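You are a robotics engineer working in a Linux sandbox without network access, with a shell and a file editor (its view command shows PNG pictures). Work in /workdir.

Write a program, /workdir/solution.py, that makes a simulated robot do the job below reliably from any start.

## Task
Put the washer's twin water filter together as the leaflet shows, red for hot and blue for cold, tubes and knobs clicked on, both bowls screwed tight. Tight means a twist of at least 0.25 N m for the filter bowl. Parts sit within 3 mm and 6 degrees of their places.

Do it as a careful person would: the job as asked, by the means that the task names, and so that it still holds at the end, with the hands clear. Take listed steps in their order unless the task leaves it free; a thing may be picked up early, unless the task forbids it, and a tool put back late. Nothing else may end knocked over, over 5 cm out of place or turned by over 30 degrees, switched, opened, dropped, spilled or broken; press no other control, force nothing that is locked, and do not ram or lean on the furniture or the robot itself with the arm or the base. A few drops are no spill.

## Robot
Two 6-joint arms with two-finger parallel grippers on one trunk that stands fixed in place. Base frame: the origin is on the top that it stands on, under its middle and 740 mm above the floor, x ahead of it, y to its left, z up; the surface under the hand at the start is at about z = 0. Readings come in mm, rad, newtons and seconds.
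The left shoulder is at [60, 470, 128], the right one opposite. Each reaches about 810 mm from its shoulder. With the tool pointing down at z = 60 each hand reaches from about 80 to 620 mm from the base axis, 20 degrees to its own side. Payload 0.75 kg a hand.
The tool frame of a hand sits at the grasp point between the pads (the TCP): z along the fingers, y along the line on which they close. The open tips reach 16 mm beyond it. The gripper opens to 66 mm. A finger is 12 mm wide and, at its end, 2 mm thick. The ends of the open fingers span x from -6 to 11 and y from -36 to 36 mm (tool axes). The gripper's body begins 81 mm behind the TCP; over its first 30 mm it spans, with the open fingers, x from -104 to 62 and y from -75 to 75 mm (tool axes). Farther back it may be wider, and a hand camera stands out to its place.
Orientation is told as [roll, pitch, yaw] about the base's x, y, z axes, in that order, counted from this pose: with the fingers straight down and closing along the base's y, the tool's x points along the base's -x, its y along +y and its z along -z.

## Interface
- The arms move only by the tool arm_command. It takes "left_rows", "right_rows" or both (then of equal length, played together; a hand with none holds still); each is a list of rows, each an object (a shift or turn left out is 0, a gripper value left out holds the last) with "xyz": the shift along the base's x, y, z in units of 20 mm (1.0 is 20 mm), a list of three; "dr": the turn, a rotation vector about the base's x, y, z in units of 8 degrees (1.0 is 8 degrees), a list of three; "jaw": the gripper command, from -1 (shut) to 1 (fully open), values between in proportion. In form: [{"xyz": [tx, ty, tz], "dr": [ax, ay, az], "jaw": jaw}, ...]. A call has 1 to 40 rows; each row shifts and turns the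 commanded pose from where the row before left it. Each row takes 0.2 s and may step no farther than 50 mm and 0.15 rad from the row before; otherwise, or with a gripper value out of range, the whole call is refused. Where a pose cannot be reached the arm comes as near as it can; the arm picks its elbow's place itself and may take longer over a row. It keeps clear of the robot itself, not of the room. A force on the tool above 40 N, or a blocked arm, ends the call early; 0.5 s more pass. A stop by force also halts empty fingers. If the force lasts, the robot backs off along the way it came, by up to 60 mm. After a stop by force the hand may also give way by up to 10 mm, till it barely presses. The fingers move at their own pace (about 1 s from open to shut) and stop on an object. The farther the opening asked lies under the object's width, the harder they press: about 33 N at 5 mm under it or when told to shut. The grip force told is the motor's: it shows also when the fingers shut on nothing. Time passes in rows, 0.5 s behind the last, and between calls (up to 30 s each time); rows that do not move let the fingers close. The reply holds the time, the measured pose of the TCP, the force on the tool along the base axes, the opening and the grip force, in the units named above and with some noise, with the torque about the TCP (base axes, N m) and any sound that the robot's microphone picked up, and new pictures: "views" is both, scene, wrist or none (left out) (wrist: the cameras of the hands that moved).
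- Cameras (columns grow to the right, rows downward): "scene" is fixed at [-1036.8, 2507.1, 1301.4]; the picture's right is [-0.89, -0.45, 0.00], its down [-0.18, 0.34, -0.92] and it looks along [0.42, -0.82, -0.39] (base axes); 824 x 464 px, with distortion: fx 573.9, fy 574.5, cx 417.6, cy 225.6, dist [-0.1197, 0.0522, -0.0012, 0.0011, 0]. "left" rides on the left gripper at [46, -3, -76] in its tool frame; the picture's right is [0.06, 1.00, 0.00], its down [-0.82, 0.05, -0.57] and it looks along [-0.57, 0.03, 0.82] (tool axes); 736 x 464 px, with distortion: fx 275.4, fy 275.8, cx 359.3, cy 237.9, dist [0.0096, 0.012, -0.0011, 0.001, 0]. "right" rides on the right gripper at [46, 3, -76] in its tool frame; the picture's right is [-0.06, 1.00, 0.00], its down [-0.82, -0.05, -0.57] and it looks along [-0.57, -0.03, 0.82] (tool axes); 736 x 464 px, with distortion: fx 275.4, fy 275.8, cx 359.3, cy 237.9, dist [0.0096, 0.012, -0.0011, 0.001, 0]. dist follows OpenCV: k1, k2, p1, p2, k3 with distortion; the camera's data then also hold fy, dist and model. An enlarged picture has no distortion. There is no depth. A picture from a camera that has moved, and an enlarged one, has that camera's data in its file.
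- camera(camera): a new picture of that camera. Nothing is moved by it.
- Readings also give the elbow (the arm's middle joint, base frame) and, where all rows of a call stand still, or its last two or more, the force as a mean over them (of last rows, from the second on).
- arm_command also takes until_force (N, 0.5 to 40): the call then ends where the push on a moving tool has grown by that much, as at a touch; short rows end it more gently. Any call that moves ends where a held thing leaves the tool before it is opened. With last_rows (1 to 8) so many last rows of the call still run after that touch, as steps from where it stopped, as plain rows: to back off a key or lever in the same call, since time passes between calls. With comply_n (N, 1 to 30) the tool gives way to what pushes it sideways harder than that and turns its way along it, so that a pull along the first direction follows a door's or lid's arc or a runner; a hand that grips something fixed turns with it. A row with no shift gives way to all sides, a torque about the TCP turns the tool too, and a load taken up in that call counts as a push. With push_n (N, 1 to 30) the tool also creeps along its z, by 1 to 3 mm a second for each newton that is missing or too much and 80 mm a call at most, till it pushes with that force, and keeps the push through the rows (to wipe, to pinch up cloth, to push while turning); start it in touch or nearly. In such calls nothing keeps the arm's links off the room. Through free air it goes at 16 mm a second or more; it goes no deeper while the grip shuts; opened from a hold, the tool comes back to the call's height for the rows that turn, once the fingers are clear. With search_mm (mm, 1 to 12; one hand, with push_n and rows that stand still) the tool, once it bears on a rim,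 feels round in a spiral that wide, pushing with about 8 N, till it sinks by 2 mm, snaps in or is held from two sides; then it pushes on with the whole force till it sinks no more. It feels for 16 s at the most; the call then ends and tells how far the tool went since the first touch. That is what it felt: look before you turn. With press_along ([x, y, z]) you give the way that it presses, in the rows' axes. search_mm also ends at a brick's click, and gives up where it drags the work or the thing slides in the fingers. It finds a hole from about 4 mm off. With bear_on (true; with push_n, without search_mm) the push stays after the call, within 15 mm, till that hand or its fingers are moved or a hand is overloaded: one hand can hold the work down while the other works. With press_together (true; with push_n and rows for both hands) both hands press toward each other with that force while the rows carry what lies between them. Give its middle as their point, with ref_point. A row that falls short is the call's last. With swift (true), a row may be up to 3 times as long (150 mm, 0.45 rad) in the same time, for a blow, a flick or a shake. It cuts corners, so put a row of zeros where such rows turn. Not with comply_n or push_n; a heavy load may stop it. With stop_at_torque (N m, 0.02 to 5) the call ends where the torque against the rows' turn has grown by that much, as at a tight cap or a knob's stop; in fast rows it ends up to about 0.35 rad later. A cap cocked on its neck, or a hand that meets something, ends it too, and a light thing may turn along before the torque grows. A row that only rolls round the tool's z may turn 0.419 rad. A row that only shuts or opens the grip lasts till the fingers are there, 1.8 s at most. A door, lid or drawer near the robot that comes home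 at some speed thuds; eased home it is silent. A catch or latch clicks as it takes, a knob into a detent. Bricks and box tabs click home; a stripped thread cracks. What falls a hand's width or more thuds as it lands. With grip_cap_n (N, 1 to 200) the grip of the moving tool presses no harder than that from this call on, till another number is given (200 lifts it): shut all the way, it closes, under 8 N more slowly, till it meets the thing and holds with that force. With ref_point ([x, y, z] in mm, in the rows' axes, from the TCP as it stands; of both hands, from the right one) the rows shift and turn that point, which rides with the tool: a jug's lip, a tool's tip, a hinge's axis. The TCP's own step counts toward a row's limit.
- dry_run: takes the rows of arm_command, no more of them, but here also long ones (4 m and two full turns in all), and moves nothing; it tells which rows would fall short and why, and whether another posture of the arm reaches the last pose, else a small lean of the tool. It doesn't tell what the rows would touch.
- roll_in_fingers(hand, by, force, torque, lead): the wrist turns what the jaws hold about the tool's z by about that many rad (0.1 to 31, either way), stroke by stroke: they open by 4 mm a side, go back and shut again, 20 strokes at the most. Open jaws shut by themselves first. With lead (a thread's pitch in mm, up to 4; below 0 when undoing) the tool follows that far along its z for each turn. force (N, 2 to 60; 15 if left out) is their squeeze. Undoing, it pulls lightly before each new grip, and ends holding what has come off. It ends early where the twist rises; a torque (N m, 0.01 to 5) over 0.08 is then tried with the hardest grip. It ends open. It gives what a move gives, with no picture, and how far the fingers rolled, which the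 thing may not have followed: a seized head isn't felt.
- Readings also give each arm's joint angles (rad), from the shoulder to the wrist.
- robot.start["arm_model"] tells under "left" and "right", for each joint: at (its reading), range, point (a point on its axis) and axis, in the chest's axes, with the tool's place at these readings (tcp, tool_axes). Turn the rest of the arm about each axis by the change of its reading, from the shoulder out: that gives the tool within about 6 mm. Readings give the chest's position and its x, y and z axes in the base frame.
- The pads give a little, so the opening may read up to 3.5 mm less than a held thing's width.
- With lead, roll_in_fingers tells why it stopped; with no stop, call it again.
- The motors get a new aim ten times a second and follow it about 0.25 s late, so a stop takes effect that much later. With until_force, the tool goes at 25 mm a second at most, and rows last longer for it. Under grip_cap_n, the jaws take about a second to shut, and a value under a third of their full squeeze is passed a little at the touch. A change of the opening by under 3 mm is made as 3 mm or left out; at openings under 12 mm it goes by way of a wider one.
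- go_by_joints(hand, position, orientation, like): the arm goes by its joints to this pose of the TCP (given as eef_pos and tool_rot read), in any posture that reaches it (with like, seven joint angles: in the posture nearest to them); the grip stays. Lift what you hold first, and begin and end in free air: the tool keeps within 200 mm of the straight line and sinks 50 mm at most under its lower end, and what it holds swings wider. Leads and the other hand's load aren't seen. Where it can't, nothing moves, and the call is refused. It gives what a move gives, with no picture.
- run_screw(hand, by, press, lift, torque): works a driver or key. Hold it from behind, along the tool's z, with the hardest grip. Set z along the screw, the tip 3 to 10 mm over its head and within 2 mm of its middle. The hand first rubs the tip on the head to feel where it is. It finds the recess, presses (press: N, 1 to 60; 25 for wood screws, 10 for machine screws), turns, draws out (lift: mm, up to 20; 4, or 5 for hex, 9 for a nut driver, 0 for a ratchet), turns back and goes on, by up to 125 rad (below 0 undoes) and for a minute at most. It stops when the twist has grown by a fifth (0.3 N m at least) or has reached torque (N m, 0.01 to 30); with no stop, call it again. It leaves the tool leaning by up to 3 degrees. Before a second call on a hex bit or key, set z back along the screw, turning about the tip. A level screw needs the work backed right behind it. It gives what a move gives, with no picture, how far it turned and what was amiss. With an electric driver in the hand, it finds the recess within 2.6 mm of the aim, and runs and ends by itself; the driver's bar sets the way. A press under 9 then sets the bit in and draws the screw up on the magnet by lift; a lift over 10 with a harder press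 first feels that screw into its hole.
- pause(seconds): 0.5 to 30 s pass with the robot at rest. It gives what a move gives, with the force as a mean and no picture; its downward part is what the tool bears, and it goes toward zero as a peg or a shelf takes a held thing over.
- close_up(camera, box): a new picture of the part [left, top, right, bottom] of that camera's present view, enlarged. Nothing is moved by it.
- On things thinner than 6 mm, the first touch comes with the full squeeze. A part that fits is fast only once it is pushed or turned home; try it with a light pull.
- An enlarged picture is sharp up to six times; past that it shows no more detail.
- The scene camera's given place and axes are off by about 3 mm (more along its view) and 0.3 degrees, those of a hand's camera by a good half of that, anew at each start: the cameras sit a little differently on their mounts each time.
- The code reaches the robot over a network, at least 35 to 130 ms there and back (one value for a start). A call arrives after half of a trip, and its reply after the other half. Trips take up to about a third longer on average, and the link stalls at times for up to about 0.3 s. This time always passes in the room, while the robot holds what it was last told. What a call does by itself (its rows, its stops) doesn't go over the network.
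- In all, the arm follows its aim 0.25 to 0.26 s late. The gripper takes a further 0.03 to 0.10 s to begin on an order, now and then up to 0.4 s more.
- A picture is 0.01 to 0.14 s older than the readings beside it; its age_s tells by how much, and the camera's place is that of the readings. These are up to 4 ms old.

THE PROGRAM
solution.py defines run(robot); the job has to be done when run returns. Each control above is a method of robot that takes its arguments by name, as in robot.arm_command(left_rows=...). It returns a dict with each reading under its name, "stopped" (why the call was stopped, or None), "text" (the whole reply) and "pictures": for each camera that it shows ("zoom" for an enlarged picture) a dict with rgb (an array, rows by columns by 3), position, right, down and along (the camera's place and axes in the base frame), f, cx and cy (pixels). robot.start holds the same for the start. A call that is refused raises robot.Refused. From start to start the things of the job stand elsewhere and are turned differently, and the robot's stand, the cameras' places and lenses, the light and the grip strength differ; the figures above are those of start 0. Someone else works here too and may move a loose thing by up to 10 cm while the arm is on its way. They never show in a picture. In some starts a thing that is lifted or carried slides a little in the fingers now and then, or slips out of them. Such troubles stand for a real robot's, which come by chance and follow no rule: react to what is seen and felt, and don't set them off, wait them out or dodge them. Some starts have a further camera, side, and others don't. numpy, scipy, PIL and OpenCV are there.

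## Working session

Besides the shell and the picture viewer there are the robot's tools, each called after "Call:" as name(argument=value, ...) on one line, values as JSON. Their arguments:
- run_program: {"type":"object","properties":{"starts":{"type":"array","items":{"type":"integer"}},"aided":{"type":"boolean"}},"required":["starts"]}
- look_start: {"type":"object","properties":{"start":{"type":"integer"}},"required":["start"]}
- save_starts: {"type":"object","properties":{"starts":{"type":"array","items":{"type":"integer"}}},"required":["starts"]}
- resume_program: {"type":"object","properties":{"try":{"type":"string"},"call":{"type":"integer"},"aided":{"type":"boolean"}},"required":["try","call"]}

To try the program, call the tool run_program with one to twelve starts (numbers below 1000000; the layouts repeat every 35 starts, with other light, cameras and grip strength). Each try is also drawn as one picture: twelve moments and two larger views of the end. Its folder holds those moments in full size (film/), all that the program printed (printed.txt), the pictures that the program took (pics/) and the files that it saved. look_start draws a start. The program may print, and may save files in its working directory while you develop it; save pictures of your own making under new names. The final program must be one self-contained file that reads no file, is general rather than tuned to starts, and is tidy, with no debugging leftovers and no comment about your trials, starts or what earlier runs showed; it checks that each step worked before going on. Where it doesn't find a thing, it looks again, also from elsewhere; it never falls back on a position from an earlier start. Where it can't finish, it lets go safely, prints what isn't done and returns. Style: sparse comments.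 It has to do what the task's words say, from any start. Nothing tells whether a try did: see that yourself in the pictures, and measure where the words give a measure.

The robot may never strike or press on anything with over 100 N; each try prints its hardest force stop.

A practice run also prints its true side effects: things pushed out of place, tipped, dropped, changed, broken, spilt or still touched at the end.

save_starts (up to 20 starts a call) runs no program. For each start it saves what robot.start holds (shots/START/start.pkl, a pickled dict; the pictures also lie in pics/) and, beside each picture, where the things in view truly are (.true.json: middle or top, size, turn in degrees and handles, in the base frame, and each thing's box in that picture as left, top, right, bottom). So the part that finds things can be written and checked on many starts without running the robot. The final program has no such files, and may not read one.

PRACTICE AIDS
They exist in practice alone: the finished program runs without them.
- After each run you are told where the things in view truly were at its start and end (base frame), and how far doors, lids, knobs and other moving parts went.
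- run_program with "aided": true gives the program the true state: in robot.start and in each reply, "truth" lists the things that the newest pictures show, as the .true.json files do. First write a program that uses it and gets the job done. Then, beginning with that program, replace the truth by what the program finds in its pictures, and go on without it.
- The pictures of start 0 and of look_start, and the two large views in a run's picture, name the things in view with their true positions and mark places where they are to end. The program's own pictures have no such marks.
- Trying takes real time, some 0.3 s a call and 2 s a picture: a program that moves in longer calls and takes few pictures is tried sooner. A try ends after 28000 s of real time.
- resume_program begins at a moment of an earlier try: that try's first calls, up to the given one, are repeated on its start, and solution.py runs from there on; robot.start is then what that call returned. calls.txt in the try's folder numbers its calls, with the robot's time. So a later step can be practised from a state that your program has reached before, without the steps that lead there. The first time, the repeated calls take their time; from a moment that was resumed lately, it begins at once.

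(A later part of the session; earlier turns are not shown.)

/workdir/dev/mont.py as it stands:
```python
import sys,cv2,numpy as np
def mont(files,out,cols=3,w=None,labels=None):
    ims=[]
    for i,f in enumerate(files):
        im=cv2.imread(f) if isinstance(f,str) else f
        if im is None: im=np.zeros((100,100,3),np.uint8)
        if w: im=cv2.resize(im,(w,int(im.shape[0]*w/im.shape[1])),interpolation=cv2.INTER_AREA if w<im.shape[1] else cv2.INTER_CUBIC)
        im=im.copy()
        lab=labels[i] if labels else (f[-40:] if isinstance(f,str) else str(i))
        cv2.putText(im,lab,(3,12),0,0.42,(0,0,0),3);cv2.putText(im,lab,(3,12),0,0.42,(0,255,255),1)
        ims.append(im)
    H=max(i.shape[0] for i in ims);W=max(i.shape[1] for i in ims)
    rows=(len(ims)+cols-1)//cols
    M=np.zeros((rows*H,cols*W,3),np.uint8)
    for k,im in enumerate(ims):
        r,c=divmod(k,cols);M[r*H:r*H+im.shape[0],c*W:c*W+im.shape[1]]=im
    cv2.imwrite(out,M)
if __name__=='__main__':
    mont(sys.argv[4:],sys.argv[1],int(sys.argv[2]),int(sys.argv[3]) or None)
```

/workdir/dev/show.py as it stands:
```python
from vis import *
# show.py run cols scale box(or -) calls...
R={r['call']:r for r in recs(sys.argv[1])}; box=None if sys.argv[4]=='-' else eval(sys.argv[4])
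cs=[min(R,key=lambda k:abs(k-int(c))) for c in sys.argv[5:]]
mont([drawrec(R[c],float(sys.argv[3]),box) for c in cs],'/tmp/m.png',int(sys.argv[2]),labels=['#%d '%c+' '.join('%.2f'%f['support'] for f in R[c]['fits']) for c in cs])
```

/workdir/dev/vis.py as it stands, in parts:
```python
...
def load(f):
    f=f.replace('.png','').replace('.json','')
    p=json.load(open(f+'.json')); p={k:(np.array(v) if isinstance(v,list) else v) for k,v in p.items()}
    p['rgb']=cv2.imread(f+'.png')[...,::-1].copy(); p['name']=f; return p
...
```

```bash
cd /workdir; cut -c1-190 runs/023_start36/trace.txt | head -150
```

```text
 update #37 14 itu:0.74 itu:0.88 missing []
== seal red #37 t65
PICK #37 seal left [214. 389.   5.] tilt 0 grip 0
 update #40 1 cbl:0.89 ckn:0.97 cca:0.70 cse:0.87 missing []
 sight #40 seal 0.87/178 [215.02 389.7    6.01] T[205 392   5]/0
 sight #42 seal 0.84/156 [216.03 389.73   5.97] T[205 392   5]/0
 load #48 1.00/102 [  3.53 -26.12  15.77] [ 0.01 -0.01 -1.  ] w 4.2
  foot #50 [  2.97  -0.38 142.46] l 0.84 m 0.89/221 chi 1 [-57.    2.1 146.8] R[-58.   2. 147.]/12
  foot #52 [-0.66  1.69 81.1 ] l 0.89 m 0.85/160 chi 2 [-59.3  -1.5  85.5] R[-60.1  -1.9  85. ]/12
  foot #54 [-0.54 -0.82 68.13] l 0.82 m 0.85/145 chi 2 [-55.1  -4.5  72.5] R[-55.2  -5.1  72. ]/11
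 inspect #62 seal 0.74/148 [-58.01   0.72  60.64]/6 R[-58.   0.  60.]/8
== seal blue #62 t117
PICK #62 seal right [ 512. -314.    4.] tilt 0 grip 0
 update #65 1 cse:0.82 missing []
 sight #65 seal 0.83/175 [ 513.79 -311.21    4.33] T[ 517 -305    5]/0
 sight #67 seal 0.85/155 [ 513.94 -311.47    3.78] T[ 517 -305    5]/0
 load #73 0.98/96 [ 3.44 26.18 13.77] [ 0.01  0.   -1.  ] w 4.2
  foot #75 [  3.23   0.93 150.33] l 0.72 m 0.87/256 chi 3 [ 56.5   2.5 154.7] R[ 56.1   3.  155. ]/12
  foot #77 [-0.74 -1.35 82.16] l 0.72 m 0.80/179 chi 3 [58.8 -1.5 86.6] R[58. -1. 86.]/12
  foot #79 [-0.29 -1.21 67.84] l 0.79 m 0.86/175 chi 3 [56.3 -3.7 72.2] R[55.9 -3.  72. ]/12
 inspect #87 seal 0.56/134 [56.59  1.09 56.53]/4 R[57.1  1.  61. ]/10
== tube red #87 t154
PICK #87 tube left [270. 275.  41.] tilt 0 grip 0
 update #90 1 cbl:0.99 ckn:1.00 cca:0.78 cbo:0.85 missing []
 sight #90 tube 0.99/102 [270.07 275.52  41.63] T[261 280  42]/0
 sight #92 tube 0.97/100 [269.26 275.57  41.02] T[261 280  42]/0
 load #97 0.95/87 [ 1.07  0.02 16.56] [-0. -0. -1.] w 14.4
  foot #99 [  0.14  -0.89 144.42] l 0.95 m 0.84/408 chi 2 [-56.7   0.2 186.4] R[-57.  -0. 187.]/0
  foot #101 [-0.76  0.63 74.97] l 0.96 m 0.85/288 chi 1 [-58.5  -0.8 117. ] R[-59.1  -0.9 117. ]/0
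  foot #103 [-0.24 -0.67 58.73] l 0.93 m 0.87/262 chi 0 [-57.5  -0.4 100.7] R[-58.1  -1.  101. ]/1
  press 12 z95.7 #105 t198 F [2.2, -1.3, 11.2] Tz -0.01 w 14.4 32.9 ['the left tool went since the first touch: [2.8, -2.5, -3.5]']
  foot #106 [-0.48  0.08 41.21] l 0.95 m 0.84/234 chi 2 [-55.5   2.6  83. ] R[-56.   2.  83.]/5
  press 20 z93.8 #107 t202 F [1.2, 2.9, 19.6] Tz 0.01 w 14.4 33.5 
  foot #108 [-0.51  0.09 41.34] l 0.96 m 0.85/236 chi 1 [-55.1   2.3  83.1] R[-56.   2.  83.]/5
  press 30 z77.2 #109 t205 F [1.8, 4.3, 33.2] Tz 0.02 w 14.4 33.1 
  SOUND #110 ['heard: snap']
  foot #110 [-0.13  0.14 20.37] l 0.57 m 0.83/193 chi 2 [-56.1   1.9  62.3] R[-58.   0.  82.]/0
 inspect #115 tube 0.30/72 None R[-58.1   0.   82. ]/0
== tube blue #115 t216
PICK #115 tube right [ 424. -192.   42.] tilt 0 grip 0
 update #118 1 cbl:0.92 cbo:0.81 missing []
 sight #118 tube 0.97/101 [ 425.23 -188.66   40.39] T[ 426 -184   42]/0
 sight #120 tube 0.88/100 [ 425.86 -188.27   41.  ] T[ 426 -184   42]/0
 load #125 0.97/88 [ 0.7 -0.  17.1] [-0.   -0.01 -1.  ] w 14.4
  foot #127 [  3.09  -1.56 150.43] l 0.96 m 0.86/389 chi 10 [ 59.2   3.1 192.4] R[ 61.2   1.8 192. ]/0
  foot #129 [ 0.89 -1.15 75.1 ] l 0.96 m 0.82/266 chi 3 [ 59.1   0.8 117.1] R[ 60.1  -0.1 117. ]/1
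  foot #131 [-0.35 -1.09 58.52] l 0.95 m 0.82/235 chi 1 [ 59.1  -0.4 100.5] R[ 60.   -1.1 101. ]/1
  SOUND #133 ['heard: snap']
  press 12 z99.0 #133 t244 F [0.3, 1.1, 1.1] Tz 0.0 w 14.4 32.4 ['the right tool went since the first touch: [0.2, -0.3, -1.2]', 'heard: snap', 'stopped in row 10 (right hand): it sank and b
  foot #134 [ 0.11  0.35 40.06] l 0.87 m 0.81/213 chi 2 [57.1  0.5 82.1] R[58.1 -0.  82. ]/0
 inspect #139 tube 0.43/70 [58.18 -0.14 81.82]/0 R[58.1 -0.  82. ]/0
== cartridge red #139 t250
PICK #139 red cartridge right [ 252. -242.   34.] tilt 1 grip 15
 update #141 1 cbl:0.97 cca:0.94 cbo:0.65 missing []
 sight #141 red cartridge 0.91/88 [ 253.38 -242.44   31.76] T[ 254 -238   34]/0
 sight #143 red cartridge 0.84/88 [ 253.25 -242.54   32.28] T[ 254 -238   34]/0
 load #148 0.78/86 [-7.8   0.58 28.65] [ 0.31 -0.02 -0.95] w 37.2
!! travel #148 no free way
RECOVER #148
 update #156 3 cbl:0.97 ckn:0.95 cbo:0.77 missing []
== cartridge red #156 t278
!! travel #156 no free way
RECOVER #156
 update #163 3 cbl:0.96 ckn:1.00 cbo:0.75 missing []
== cartridge red #163 t293
!! travel #163 no free way
RECOVER #163
 update #170 3 cbl:0.95 ckn:0.89 cbo:0.74 missing []
== cartridge red #170 t308
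!! travel #170 no free way
RECOVER #170
 update #177 3 cbl:0.97 ckn:0.92 cbo:0.76 missing []
== cartridge red #177 t323
!! travel #177 no free way
RECOVER #177
 update #184 3 cbl:0.99 ckn:1.00 cbo:0.74 missing []
== cartridge red #184 t338
  foot #186 [ -0.78  -0.72 137.58] l 0.78 m 0.85/473 chi 4 [-58.1  -0.1 171.6] R[-59.2  -1.9 174. ]/3
  foot #188 [ -0.08  -2.95 125.88] l 0.77 m 0.84/486 chi 4 [-55.5  -0.1 159.9] R[-57.2  -2.  162. ]/2
  foot #190 [ -1.71   0.03 127.03] l 0.75 m 0.83/486 chi 5 [-58.1  -1.7 161. ] R[-59.2  -2.9 163. ]/3
  foot #192 [  0.34  -1.07 126.27] l 0.76 m 0.83/492 chi 4 [-57.1   0.  160.3] R[-58.2  -2.  163. ]/3
  foot #195 [ 0.18  0.12 68.69] l 0.74 m 0.78/471 chi 2 [-57.6   0.7 102.7] R[-57.1  -0.  104. ]/1
  foot #197 [ 0.55 -0.5  67.58] l 0.73 m 0.78/464 chi 2 [-57.4   0.4 101.6] R[-57.1  -0.  103. ]/0
  press 3 z101.9 #200 t364 F [0.6, 3.6, 3.1] Tz 0.03 w 37.2 16.7 
 inspect #205 cartridge 1.00/74 [-57.71   0.06  72.83]/1 R[-57.1  -0.   74. ]/0
== cartridge blue #205 t370
PICK #205 blue cartridge left [392. 191.  33.] tilt 1 grip 15
 update #208 1 ckn:0.72 cca:0.70 missing []
 sight #208 blue cartridge 0.70/88 [390.   192.62  32.83] T[384 197  34]/0
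 sight #210 blue cartridge 0.73/88 [390.6  193.41  32.53] T[384 197  34]/0
 sight #212 blue cartridge 0.75/88 [390.09 192.79  32.65] T[384 197  34]/0
 load #217 0.72/102 [-4.79  0.35 30.45] [ 0.24 -0.01 -0.97] w 36.6
  foot #219 [  4.99  -1.7  143.32] l 0.62 m 0.80/324 chi 3 [ 61.    4.3 177.3] R[ 62.3   3.7 180. ]/3
  foot #221 [  0.1    1.87 126.85] l 0.52 m 0.80/315 chi 1 [ 56.3   0.3 160.8] R[ 57.1   0.  163. ]/0
  foot #223 [ -0.21   1.24 128.27] l 0.58 m 0.82/314 chi 2 [ 56.8  -0.1 162.3] R[ 57.1   0.  164. ]/0
  foot #225 [ -0.21   1.06 128.51] l 0.56 m 0.81/315 chi 1 [ 56.9  -0.1 162.5] R[ 58.1  -0.  165. ]/0
  foot #228 [ 0.04  1.08 66.11] l 0.59 m 0.85/284 chi 2 [ 56.8   0.  100.1] R[ 57.  -1. 103.]/1
  press 3 z115.7 #231 t412 F [1.9, -2.3, 10.9] Tz -0.07 w 36.3 14.7 
 inspect #236 cartridge 0.94/88 [58.29 -0.07 87.38]/0 R[59.1 -0.1 89. ]/1
== bowl red #236 t417
PICK #236 bowl left [428. 352.  28.] tilt 90 grip 45
 update #238 1 cbl:0.72 ckn:0.88 cbo:0.83 cbo:0.87 missing []
 sight #238 bowl 0.88/184 [422.52 353.2   27.08] T[416 361  28]/90
 sight #240 bowl 0.18/179 [422.52 353.2   27.08] T[474 318  28]/90
!! pick #240 the bowl is not where it was
RECOVER #240
 update #249 3 cbl:1.00 ckn:1.00 cbo:0.68 cbo:0.12 missing []
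== bowl red #249 t441
PICK #249 bowl left [480. 313.  28.] tilt 90 grip 60
 update #251 1 ckn:0.99 cbo:0.90 missing []
 sight #251 bowl 0.92/183 [482.29 312.87  29.87] T[474 318  28]/90
 sight #253 bowl 0.82/184 [482.31 313.31  30.13] T[474 318  28]/90
 sight #255 bowl 0.84/187 [482.13 313.22  29.35] T[474 318  28]/90
 load #260 0.79/160 [-14.43   0.1   16.71] [ 0.88 -0.   -0.48] w 55.5
SET #260 [480. 360.   0.] 1.0
 load #262 0.74/160 [-14.41   0.06  16.48] [ 0.88 -0.   -0.48] w 55.5
  press 3 z68.1 #264 t472 F [0.8, -0.1, 5.0] Tz 0.06 w 55.5 33.1 
 sight #268 bowl 0.75/188 [479.74 358.1   46.65] T[470 362  46]/0
== bowl red #269 t477
PICK #269 bowl left [480. 358.  47.] tilt 1 grip 0
 update #271 1 ckn:0.82 cbo:0.72 missing []
 sight #271 bowl 0.72/185 [477.81 356.3   45.58] T[470 362  46]/0
 sight #273 bowl 0.75/184 [477.47 357.29  45.89] T[470 362  46]/0
 load #278 0.71/153 [-0.27  0.15 34.97] [ 0.   -0.01 -1.  ] w 54.9
  foot #280 [  3.61  -0.34 143.52] l 0.50 m 0.87/291 chi 2 [-57.4   3.1 189. ] R[-57.9   3.  190. ]/1
  foot #282 [  0.75  -0.24 114.38] l 0.43 m 0.88/264 chi 1 [-57.8   0.4 159.9] R[-58.   1. 161.]/1
  foot #284 [-0.03  1.55 67.06] l 0.41 m 0.88/220 chi 1 [-59.4   0.2 112.6] R[-59.1   0.1 113. ]/1
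  foot #286 [-0.01  1.53 66.99] l 0.43 m 0.90/219 chi 0 [-59.4   0.2 112.5] R[-59.1   0.1 113. ]/1
  foot #288 [ 0.51  0.98 66.  ] l 0.45 m 0.89/221 chi 0 [-59.    0.8 111.5] R[-59.    1.1 112. ]/1
  foot #290 [ 0.61  0.7  65.68] l 0.46 m 0.90/223 chi 4 [-58.8   1.1 111.2] R[-59.    1.1 112. ]/1
  foot #292 [ 0.71  0.6  65.95] l 0.44 m 0.85/221 chi 3 [-58.8   1.2 111.4] R[-59.    1.1 112. ]/1
  foot #294 [ 0.65  0.51 65.81] l 0.43 m 0.88/221 chi 0 [-58.7   1.1 111.3] R[-59.    1.1 112. ]/1
  press 4 z145.6 #295 t516 F [2.4, -0.8, 5.7] Tz 0.05 w 54.9 32.9 
  roll #296 3.00 q6 2.62 Tz 0.14 F [-3.3  5.4  5.1] z 140.7  
  roll #306 5.29 q6 2.63 Tz 0.01 F [ 2.9 -6.1  2.7] z 130.9  
  roll #313 5.30 q6 2.63 Tz 0.06 F [  6.1 -14.2   0.3] z 137.7  
  roll #318 5.29 q6 2.62 Tz 0.04 F [ 3.6 -7.1  0.7] z 138.0  
  roll #323 5.28 q6 2.63 Tz 0.02 F [ 2.9 -7.7  1.8] z 138.1  
  roll #328 5.28 q6 0.78 Tz -0.45 F [ 0.1 -1.2 -1.6] z 140.2 stopped in row 16 (left hand): the torqu 
  roll #329 0.05 q6 0.77 Tz -0.03 F [-1.4  4.6 -2.3] z 140.2  
  roll #330 0.05 q6 0.78 Tz 0.41 F [-1.  -1.5  1.8] z 140.7  
  roll #331 0.05 q6 0.81 Tz 0.52 F [-1.4 -2.   0.8] z 140.1  
 inspect #336 bowl 0.67/183 [-58.41   0.24  93.26]/1 R[-58.1   0.   94. ]/0
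== bowl blue #336 t592
PICK #336 bowl right [459. -54.  26.] tilt 89 grip 60
 update #339 1 cbo:0.92 missing []
 sight #339 bowl 0.91/185 [456.   -53.35  24.43] T[454 -48  28]/90
 sight #341 bowl 0.91/187 [456.21 -52.77  25.11] T[454 -48  28]/90
 load #346 0.76/160 [-16.11  -0.09  18.36] [ 0.87  0.01 -0.5 ] w 55.8
SET #346 [ 260. -240.    0.] 1.0
```

```bash
cd /workdir; grep -h -E "inspect.*(seal|cart|tube|knob)|press (12|20|30)|SOUND" runs/023_start{37,39,40}/trace.txt | cut -c1-150; grep -A45 "== cartridge red" runs/023_start39/trace.txt | head -24| cut -c1-170; tail -8 runs/023_start39/trace.txt | cut -c1-170; grep -E "knob|press|SOUND" runs/023_start36/trace.txt | tail -14 | cut -c1-160
```

```text
 inspect #62 seal 0.90/99 [-57.64  -0.78  44.35]/8 R[-57.  -0.  45.]/0
 inspect #89 seal 0.70/86 [57.74 -1.18 44.14]/13 R[58. -1. 45.]/0
  SOUND #111 ['heard: snap']
  press 12 z98.0 #111 t195 F [-2.1, 2.7, -1.9] Tz -0.02 w 14.5 33.5 ['the left tool went since the first touch: [0.4, 0.6, -1.3]', 'heard: snap', 'sto
 inspect #117 tube 0.40/72 [-58.61  -0.04  82.55]/1 R[-58.   0.  82.]/0
  press 12 z93.5 #141 t253 F [-0.1, -1.9, 9.5] Tz 0.07 w 14.3 33.4 ['the right tool went since the first touch: [-1.3, -3.0, -4.3]']
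  SOUND #143 ['heard: snap']
  press 20 z91.7 #143 t256 F [0.6, -0.4, 21.4] Tz 0.01 w 14.3 33.1 ['heard: snap']
 inspect #149 tube 0.45/70 [58.45 -0.21 81.17]/1 R[58. -0. 82.]/0
 inspect #179 cartridge 0.80/74 [-58.13  -0.48  72.97]/0 R[-58.   0.  74.]/0
 inspect #208 cartridge 0.97/74 [57.55  0.74 72.73]/1 R[58.  1. 74.]/0
  SOUND #398 ['heard: snap']
  press 12 z74.0 #398 t694 F [-0.1, 1.4, 0.1] Tz -0.02 w 34.6 32.5 ['the left tool went since the first touch: [-0.1, 0.7, -1.0]', 'heard: snap', 'sto
 inspect #404 knob 0.91/65 [-128.97   -0.22   58.58]/0 R[-128.   -1.   57.]/0
  press 12 z77.7 #428 t736 F [-0.7, -1.2, 4.9] Tz -0.02 w 34.6 32.6 ['the right tool went since the first touch: [-0.7, -0.6, -9.0]', 'stopped in row 
  press 20 z76.7 #430 t739 F [-4.3, -7.2, 21.8] Tz 0.0 w 34.6 32.1 
  SOUND #432 ['heard: snap']
  press 30 z61.6 #432 t743 F [-2.8, -2.7, 22.7] Tz -0.06 w 33.6 29.1 ['heard: snap']
 inspect #438 knob 0.89/65 [129.07  -0.12  59.35]/0 R[128.   1.  57.]/0
 inspect #62 seal 0.81/105 [-57.5   -0.38  45.12]/7 R[-57.  -1.  45.]/0
 inspect #87 seal 0.71/129 [57.17 -0.3  55.84]/5 R[58.  0. 56.]/11
  press 12 z94.6 #107 t196 F [-2.4, -2.5, 9.7] Tz -0.04 w 14.3 32.8 ['the left tool went since the first touch: [2.6, -2.2, -3.4]']
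  press 20 z93.4 #109 t199 F [-5.3, 0.7, 20.4] Tz 0.03 w 14.3 33.2 
  press 30 z77.6 #111 t202 F [-6.3, 2.1, 35.5] Tz -0.01 w 14.3 32.9 
 inspect #117 tube 0.33/72 [-58.53  -0.07  82.5 ]/0 R[-58.   0.  83.]/0
  SOUND #139 ['heard: snap']
  press 12 z98.0 #139 t245 F [1.1, 1.1, 1.8] Tz 0.03 w 14.3 33.2 ['the right tool went since the first touch: [0.7, 0.1, -2.1]', 'heard: snap', 'stopp
 inspect #145 tube 0.42/70 [58.44 -0.06 81.58]/0 R[58.  0. 82.]/0
 inspect #62 seal 0.63/105 [-57.06  -0.09  51.66]/6 R[-56.6  -1.3  57. ]/20
 inspect #91 seal 0.72/104 [59.97 -0.84 48.37]/16 R[57.6 -1.7 45. ]/0
  SOUND #111 ['heard: snap']
  press 12 z97.5 #111 t197 F [0.7, -2.3, 5.0] Tz -0.02 w 14.6 32.6 ['the left tool went since the first touch: [-0.4, 0.3, -1.9]', 'heard: snap', 'sto
 inspect #117 tube 0.16/72 None R[-58.6  -0.3  82. ]/0
  SOUND #139 ['heard: snap']
  press 12 z97.2 #139 t243 F [0.3, 3.2, 2.2] Tz -0.01 w 14.3 32.7 ['the right tool went since the first touch: [-0.5, 0.0, -2.2]', 'heard: snap', 'sto
 inspect #145 tube 0.42/70 [58.63 -0.1  81.02]/0 R[57.8 -0.3 82. ]/0
 inspect #179 cartridge 1.00/75 [-58.48   0.05  73.12]/0 R[-59.2   0.5  74. ]/0
 inspect #206 cartridge 0.85/115 [57.15  0.89 88.22]/2 R[58.4 -1.1 90. ]/0
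  press 12 z74.8 #393 t669 F [-6.5, 9.1, 11.3] Tz -0.04 w 34.4 32.8 ['the left tool went since the first touch: [0.5, 0.0, 0.0]']
  SOUND #395 ['heard: snap']
  press 20 z73.2 #395 t672 F [-5.1, 9.2, 21.5] Tz 0.0 w 34.4 33.1 ['heard: snap']
 inspect #401 knob 0.93/65 [-128.95   -0.02   58.25]/0 R[-128.2   -0.5   57. ]/0
  press 12 z70.7 #421 t727 F [5.6, 1.5, 10.1] Tz -0.06 w 35.0 32.4 ['the right tool went since the first touch: [-1.5, -0.6, -2.4]']
  SOUND #423 ['heard: snap']
  press 20 z71.6 #423 t730 F [4.6, -5.7, 22.3] Tz -0.11 w 35.0 32.3 ['heard: snap']
 inspect #429 knob 0.95/65 [129.17  -0.14  59.04]/1 R[127.4  -0.1  57. ]/0
== cartridge red #145 t251
PICK #145 red cartridge right [  97. -232.   34.] tilt 0 grip 30
 update #147 1 ckn:0.97 cca:0.78 missing []
 sight #147 red cartridge 0.80/142 [  98.93 -231.57   32.34] T[  95 -229   34]/0
 sight #149 red cartridge 0.80/106 [  99.14 -229.88   33.6 ] T[  95 -229   34]/0
 load #154 0.79/67 [-10.58   0.23  25.21] [ 0.52 -0.01 -0.85] w 36.1
  foot #156 [  1.24   2.86 124.16] l 0.74 m 0.86/302 chi 7 [-61.7   2.4 158.1] R[-65.   0. 161.]/7
  foot #158 [  0.46  -3.36 126.01] l 0.73 m 0.87/325 chi 4 [-55.2   0.3 160. ] R[-58.  -2. 162.]/6
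  foot #160 [ -0.93  -0.08 127.97] l 0.74 m 0.88/325 chi 4 [-58.   -0.9 162. ] R[-60.  -3. 164.]/7
!! foot #163 the red cartridge has slipped
RECOVER #163
 update #171 3 cbl:0.92 cbl:1.00 ckn:0.88 cca:0.52 cbo:0.81 missing []
== cartridge red #171 t298
!! foot #173 the red cartridge has slipped
RECOVER #173
 update #180 3 cbl:0.93 ckn:0.94 cbo:0.79 missing []
== cartridge red #180 t323
!! foot #182 the red cartridge has slipped
RECOVER #182
 update #189 3 cbl:0.92 ckn:0.94 cbo:0.77 cbo:0.89 missing []
== cartridge red #189 t347
!! foot #192 the red cartridge has slipped
RECOVER #192
 update #199 3 cbl:0.93 cbl:1.00 ckn:0.59 cca:0.53 missing []
!! foot #202 the red cartridge has slipped
RECOVER #202
 update #209 3 cbl:0.96 cbl:1.00 ckn:0.61 cca:0.57 missing []
== cartridge red #209 t388
!! foot #212 the red cartridge has slipped
RECOVER #212
 update #219 3 cbl:0.92 cbl:1.00 ckn:0.66 cca:0.59 missing []
!! follow #220 stopped in row 23 (right hand): the arm was blocked; the commanded pose is now the measured one
 sight #427 red knob 1.00/65 [413.12 250.12  13.6 ] T[407 254  11]/0
 sight #429 red knob 1.00/65 [411.83 250.88  13.83] T[407 254  11]/0
  press 12 z73.5 #442 t783 F [7.4, -7.2, 6.9] Tz -0.01 w 34.5 33.0 ['the left tool went since the first touch: [-0.7, 1.5, 0.0]']
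  SOUND #444 ['heard: snap']
  press 20 z71.5 #444 t786 F [4.6, -1.6, 22.1] Tz 0.01 w 34.5 32.4 ['heard: snap']
 inspect #450 knob 0.97/65 [-128.78   -0.4    58.72]/0 R[-128.1    0.7   57. ]/0
== knob blue #450 t792
PICK #450 blue knob right [ 386. -300.   11.] tilt 0 grip 0
 sight #453 blue knob 0.98/65 [ 389.83 -296.62   12.14] T[ 390 -294   11]/0
 sight #455 blue knob 0.92/65 [ 389.09 -297.16   12.08] T[ 390 -294   11]/0
  press 12 z72.6 #468 t836 F [5.8, 12.1, 7.5] Tz 0.0 w 34.8 33.1 ['the right tool went since the first touch: [-0.9, -1.6, -0.1]']
  SOUND #470 ['heard: snap']
  press 20 z71.6 #470 t839 F [0.3, 5.1, 22.1] Tz 0.02 w 35.1 33.1 ['heard: snap']
 inspect #476 knob 0.91/65 [128.92  -0.01  59.17]/0 R[128.1  -0.7  57. ]/0
```

```bash
cd /workdir/dev; python3 show.py 023_start36 3 1.3 "(160,20,560,330)" 54 62 87 115 236 205; cp /tmp/m.png /tmp/m1.png; python3 show.py 023_start39 3 1.3 "(160,20,560,330)" 161 163 173
```

```text
(no output)
```

View /tmp/m1.png

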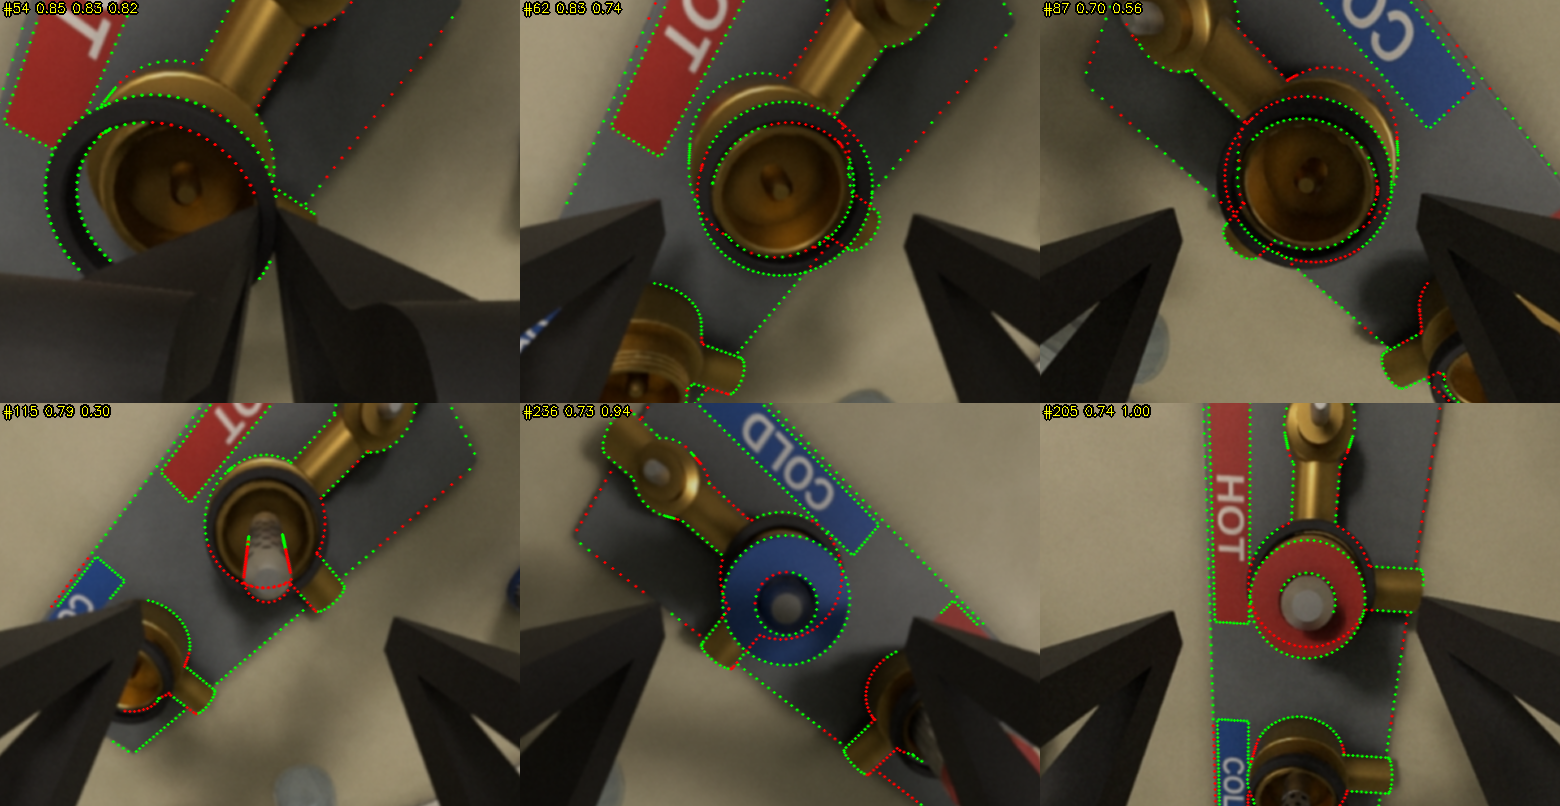

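View /tmp/m.png

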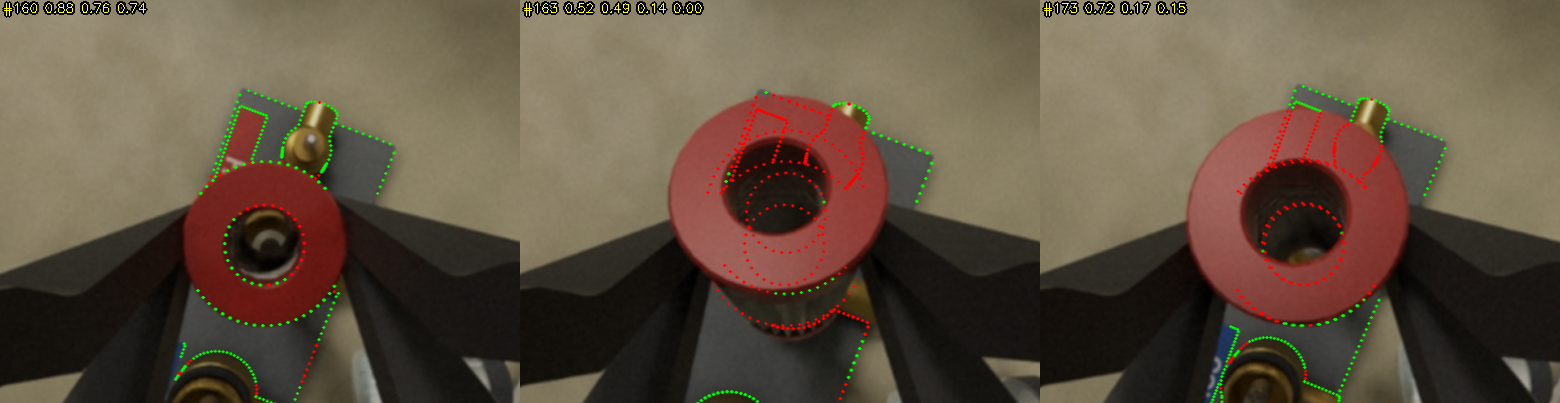

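```bash
cd /workdir/dev; cat > lg.py <<'E'
from vis import *
d=glob.glob('/workdir/runs/'+sys.argv[1])[0]; L=pickle.load(open(d+'/log.pkl','rb')); h=sys.argv[2]; name=sys.argv[5] if len(sys.argv)>5 else None
for i in range(int(sys.argv[3]),min(int(sys.argv[4])+1,len(L))):
    n,a,r=L[i]; rows=a.get(h+'_rows') or []
    if h+'_eef_pos' not in r: continue
    sh=np.sum([x.get('xyz',[0,0,0]) for x in rows],0)*20 if rows else ''
    print(i,len(rows),sh if len(rows)==0 else sh.round(1),{k:v for k,v in a.items() if 'rows' not in k and k!='press_along'} or '',[round(x['jaw'],2) for x in rows if 'jaw' in x] or '','p',r[h+'_eef_pos'],'q',np.array(r[h+'_joint angles'])[[0,1,3,4,5,6]],'F',r[h+'_force'],'w',r[h+'_grip_width'],(r['stopped'] or '')[:60],[(list(map(int,t['centre'])),t['tilt']) for t in r.get('truth') or [] if name in t['name']] if name and r['pictures'] else '')
E
python3 lg.py 023_start39 right 149 163 "red cart"; python3 lg.py 023_start39 right 212 221; tail -3 ../runs/023_start39/calls.txt | cut -c1-300
```

```text
149 1 [0 0 0] {'views': 'wrist'}  p [98.2, -212.6, 89.9] q [1.41 0.15 1.96 0.02 1.56 0.01] F [-0.1, 1.7, 2.6] w 65.8  [([95, -229, 34], 0)]
150 2 [-3.9 -5.5 -9. ]   p [96.1, -218.5, 76.0] q [1.42 0.13 2.03 0.02 1.48 0.03] F [2.1, 5.6, -0.7] w 65.8  
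151 3 [ -3.3  -6.4 -16.9]   p [92.6, -224.5, 64.6] q [1.42 0.14 2.06 0.02 1.44 0.02] F [-0.5, 1.2, 2.4] w 65.8  
152 1 [0 0 0] {'grip_cap_n': 15} [-1.0] p [91.9, -225.3, 61.9] q [1.42 0.14 2.07 0.02 1.43 0.02] F [0.9, 2.0, 4.1] w 36.1  
153 4 [ 0.6  4.1 54.3]   p [92.5, -223.2, 109.9] q [1.42 0.06 1.99 0.03 1.59 0.02] F [0.4, 0.6, -4.7] w 36.1  
154 1 [0 0 0] {'views': 'wrist'}  p [92.6, -223.1, 110.2] q [1.42 0.06 1.99 0.03 1.59 0.02] F [0.1, 0.5, -3.2] w 36.1  [([93, -226, 82], 0)]
155 33 [216.5 304.8  87.5]   p [309.1, 84.8, 192.8] q [1.   0.85 0.43 0.46 1.58 2.26] F [2.7, 3.4, 0.3] w 36.1  
156 1 [0 0 0] {'views': 'wrist'}  p [309.0, 86.3, 192.7] q [1.   0.85 0.43 0.46 1.57 2.26] F [6.7, 10.4, 7.9] w 36.1  [([305, 95, 161], 7)]
157 2 [-6.  -6.4 14.1]   p [305.7, 79.6, 194.4] q [1.01 0.74 0.63 0.44 1.47 2.2 ] F [6.8, 11.5, 2.0] w 36.1  
158 1 [0 0 0] {'views': 'wrist'}  p [305.7, 79.5, 194.6] q [1.01 0.74 0.63 0.44 1.47 2.2 ] F [5.5, 8.5, 0.5] w 36.1  [([303, 88, 162], 6)]
159 1 [-1.8  2.7  2.2]   p [304.7, 81.7, 196.2] q [1.01 0.74 0.63 0.45 1.46 2.2 ] F [7.2, 10.1, 1.3] w 36.1  
160 1 [0 0 0] {'views': 'wrist'}  p [304.6, 81.8, 196.5] q [1.01 0.74 0.63 0.45 1.46 2.2 ] F [6.3, 9.9, 1.9] w 36.1  [([302, 90, 164], 7)]
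161 7 [  3.3  -1.  -11.7]   p [304.8, 81.8, 192.8] q [1.01 0.72 0.69 0.46 1.42 2.18] F [7.2, 9.7, 4.0] w 36.1  
162 12 [ -1.    1.7 -71.9]   p [297.7, 88.4, 158.9] q [1.02 0.67 0.9  0.5  1.22 2.1 ] F [1.8, 5.5, 17.8] w 36.4  
163 1 [0 0 0] {'views': 'wrist'}  p [297.4, 88.3, 157.6] q [1.02 0.67 0.91 0.5  1.22 2.1 ] F [1.1, 6.0, 16.1] w 36.1  [([297, 91, 147], 18)]
212 1 [0 0 0] {'views': 'wrist'}  p [286.5, 33.7, 205.7] q [1.07 0.96 0.09 0.24 2.03 1.16] F [3.0, 5.1, 4.5] w 36.1  
213 0  {'grip_cap_n': 200}  p [286.5, 33.7, 205.7] q [1.07 0.96 0.08 0.24 2.03 1.16] F [2.3, 4.7, 4.2] w 36.1  
214 5 [-38.8 -10.7  43.5]   p [250.9, 33.8, 270.0] q [1.2  0.86 0.04 0.02 2.05 1.3 ] F [2.0, 4.3, 2.0] w 36.1  
215 1 [0 0 0] {'views': 'wrist'}  p [250.9, 33.8, 270.2] q [1.2  0.86 0.03 0.02 2.05 1.3 ] F [1.1, 4.5, 1.9] w 36.1  
216 12 [ 13.6 -38.7 -25.8]   p [272.7, 13.5, 243.4] q [1.12 0.91 0.04 0.11 2.14 0.1 ] F [3.1, 7.5, 5.9] w 36.1  
217 1 [0 0 0] {'views': 'wrist'}  p [272.6, 13.5, 243.4] q [1.12 0.91 0.03 0.11 2.14 0.1 ] F [3.1, 6.3, 5.1] w 36.1  
218 13 [ 26.2 -12.6   5.9]   p [300.9, -2.2, 247.0] q [ 1.    0.91  0.04  0.3   2.14 -1.28] F [3.8, 7.2, 5.7] w 36.1  
219 1 [0 0 0] {'views': 'wrist'}  p [300.9, -2.2, 247.0] q [ 1.    0.91  0.03  0.3   2.14 -1.28] F [2.9, 6.3, 5.5] w 36.1  
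220 23 [  -6.  -462.    47.9]   p [514.0, -468.1, 390.4] q [ 0.17  0.63  0.03 -0.5   2.21 -0.33] F [3.4, 0.8, 5.5] w 36.1 stopped in row 23 (right hand): the arm was blocked; the com 
218 407.4 s arm_command
219 408.2 s arm_command
220 415.1 s arm_command
```

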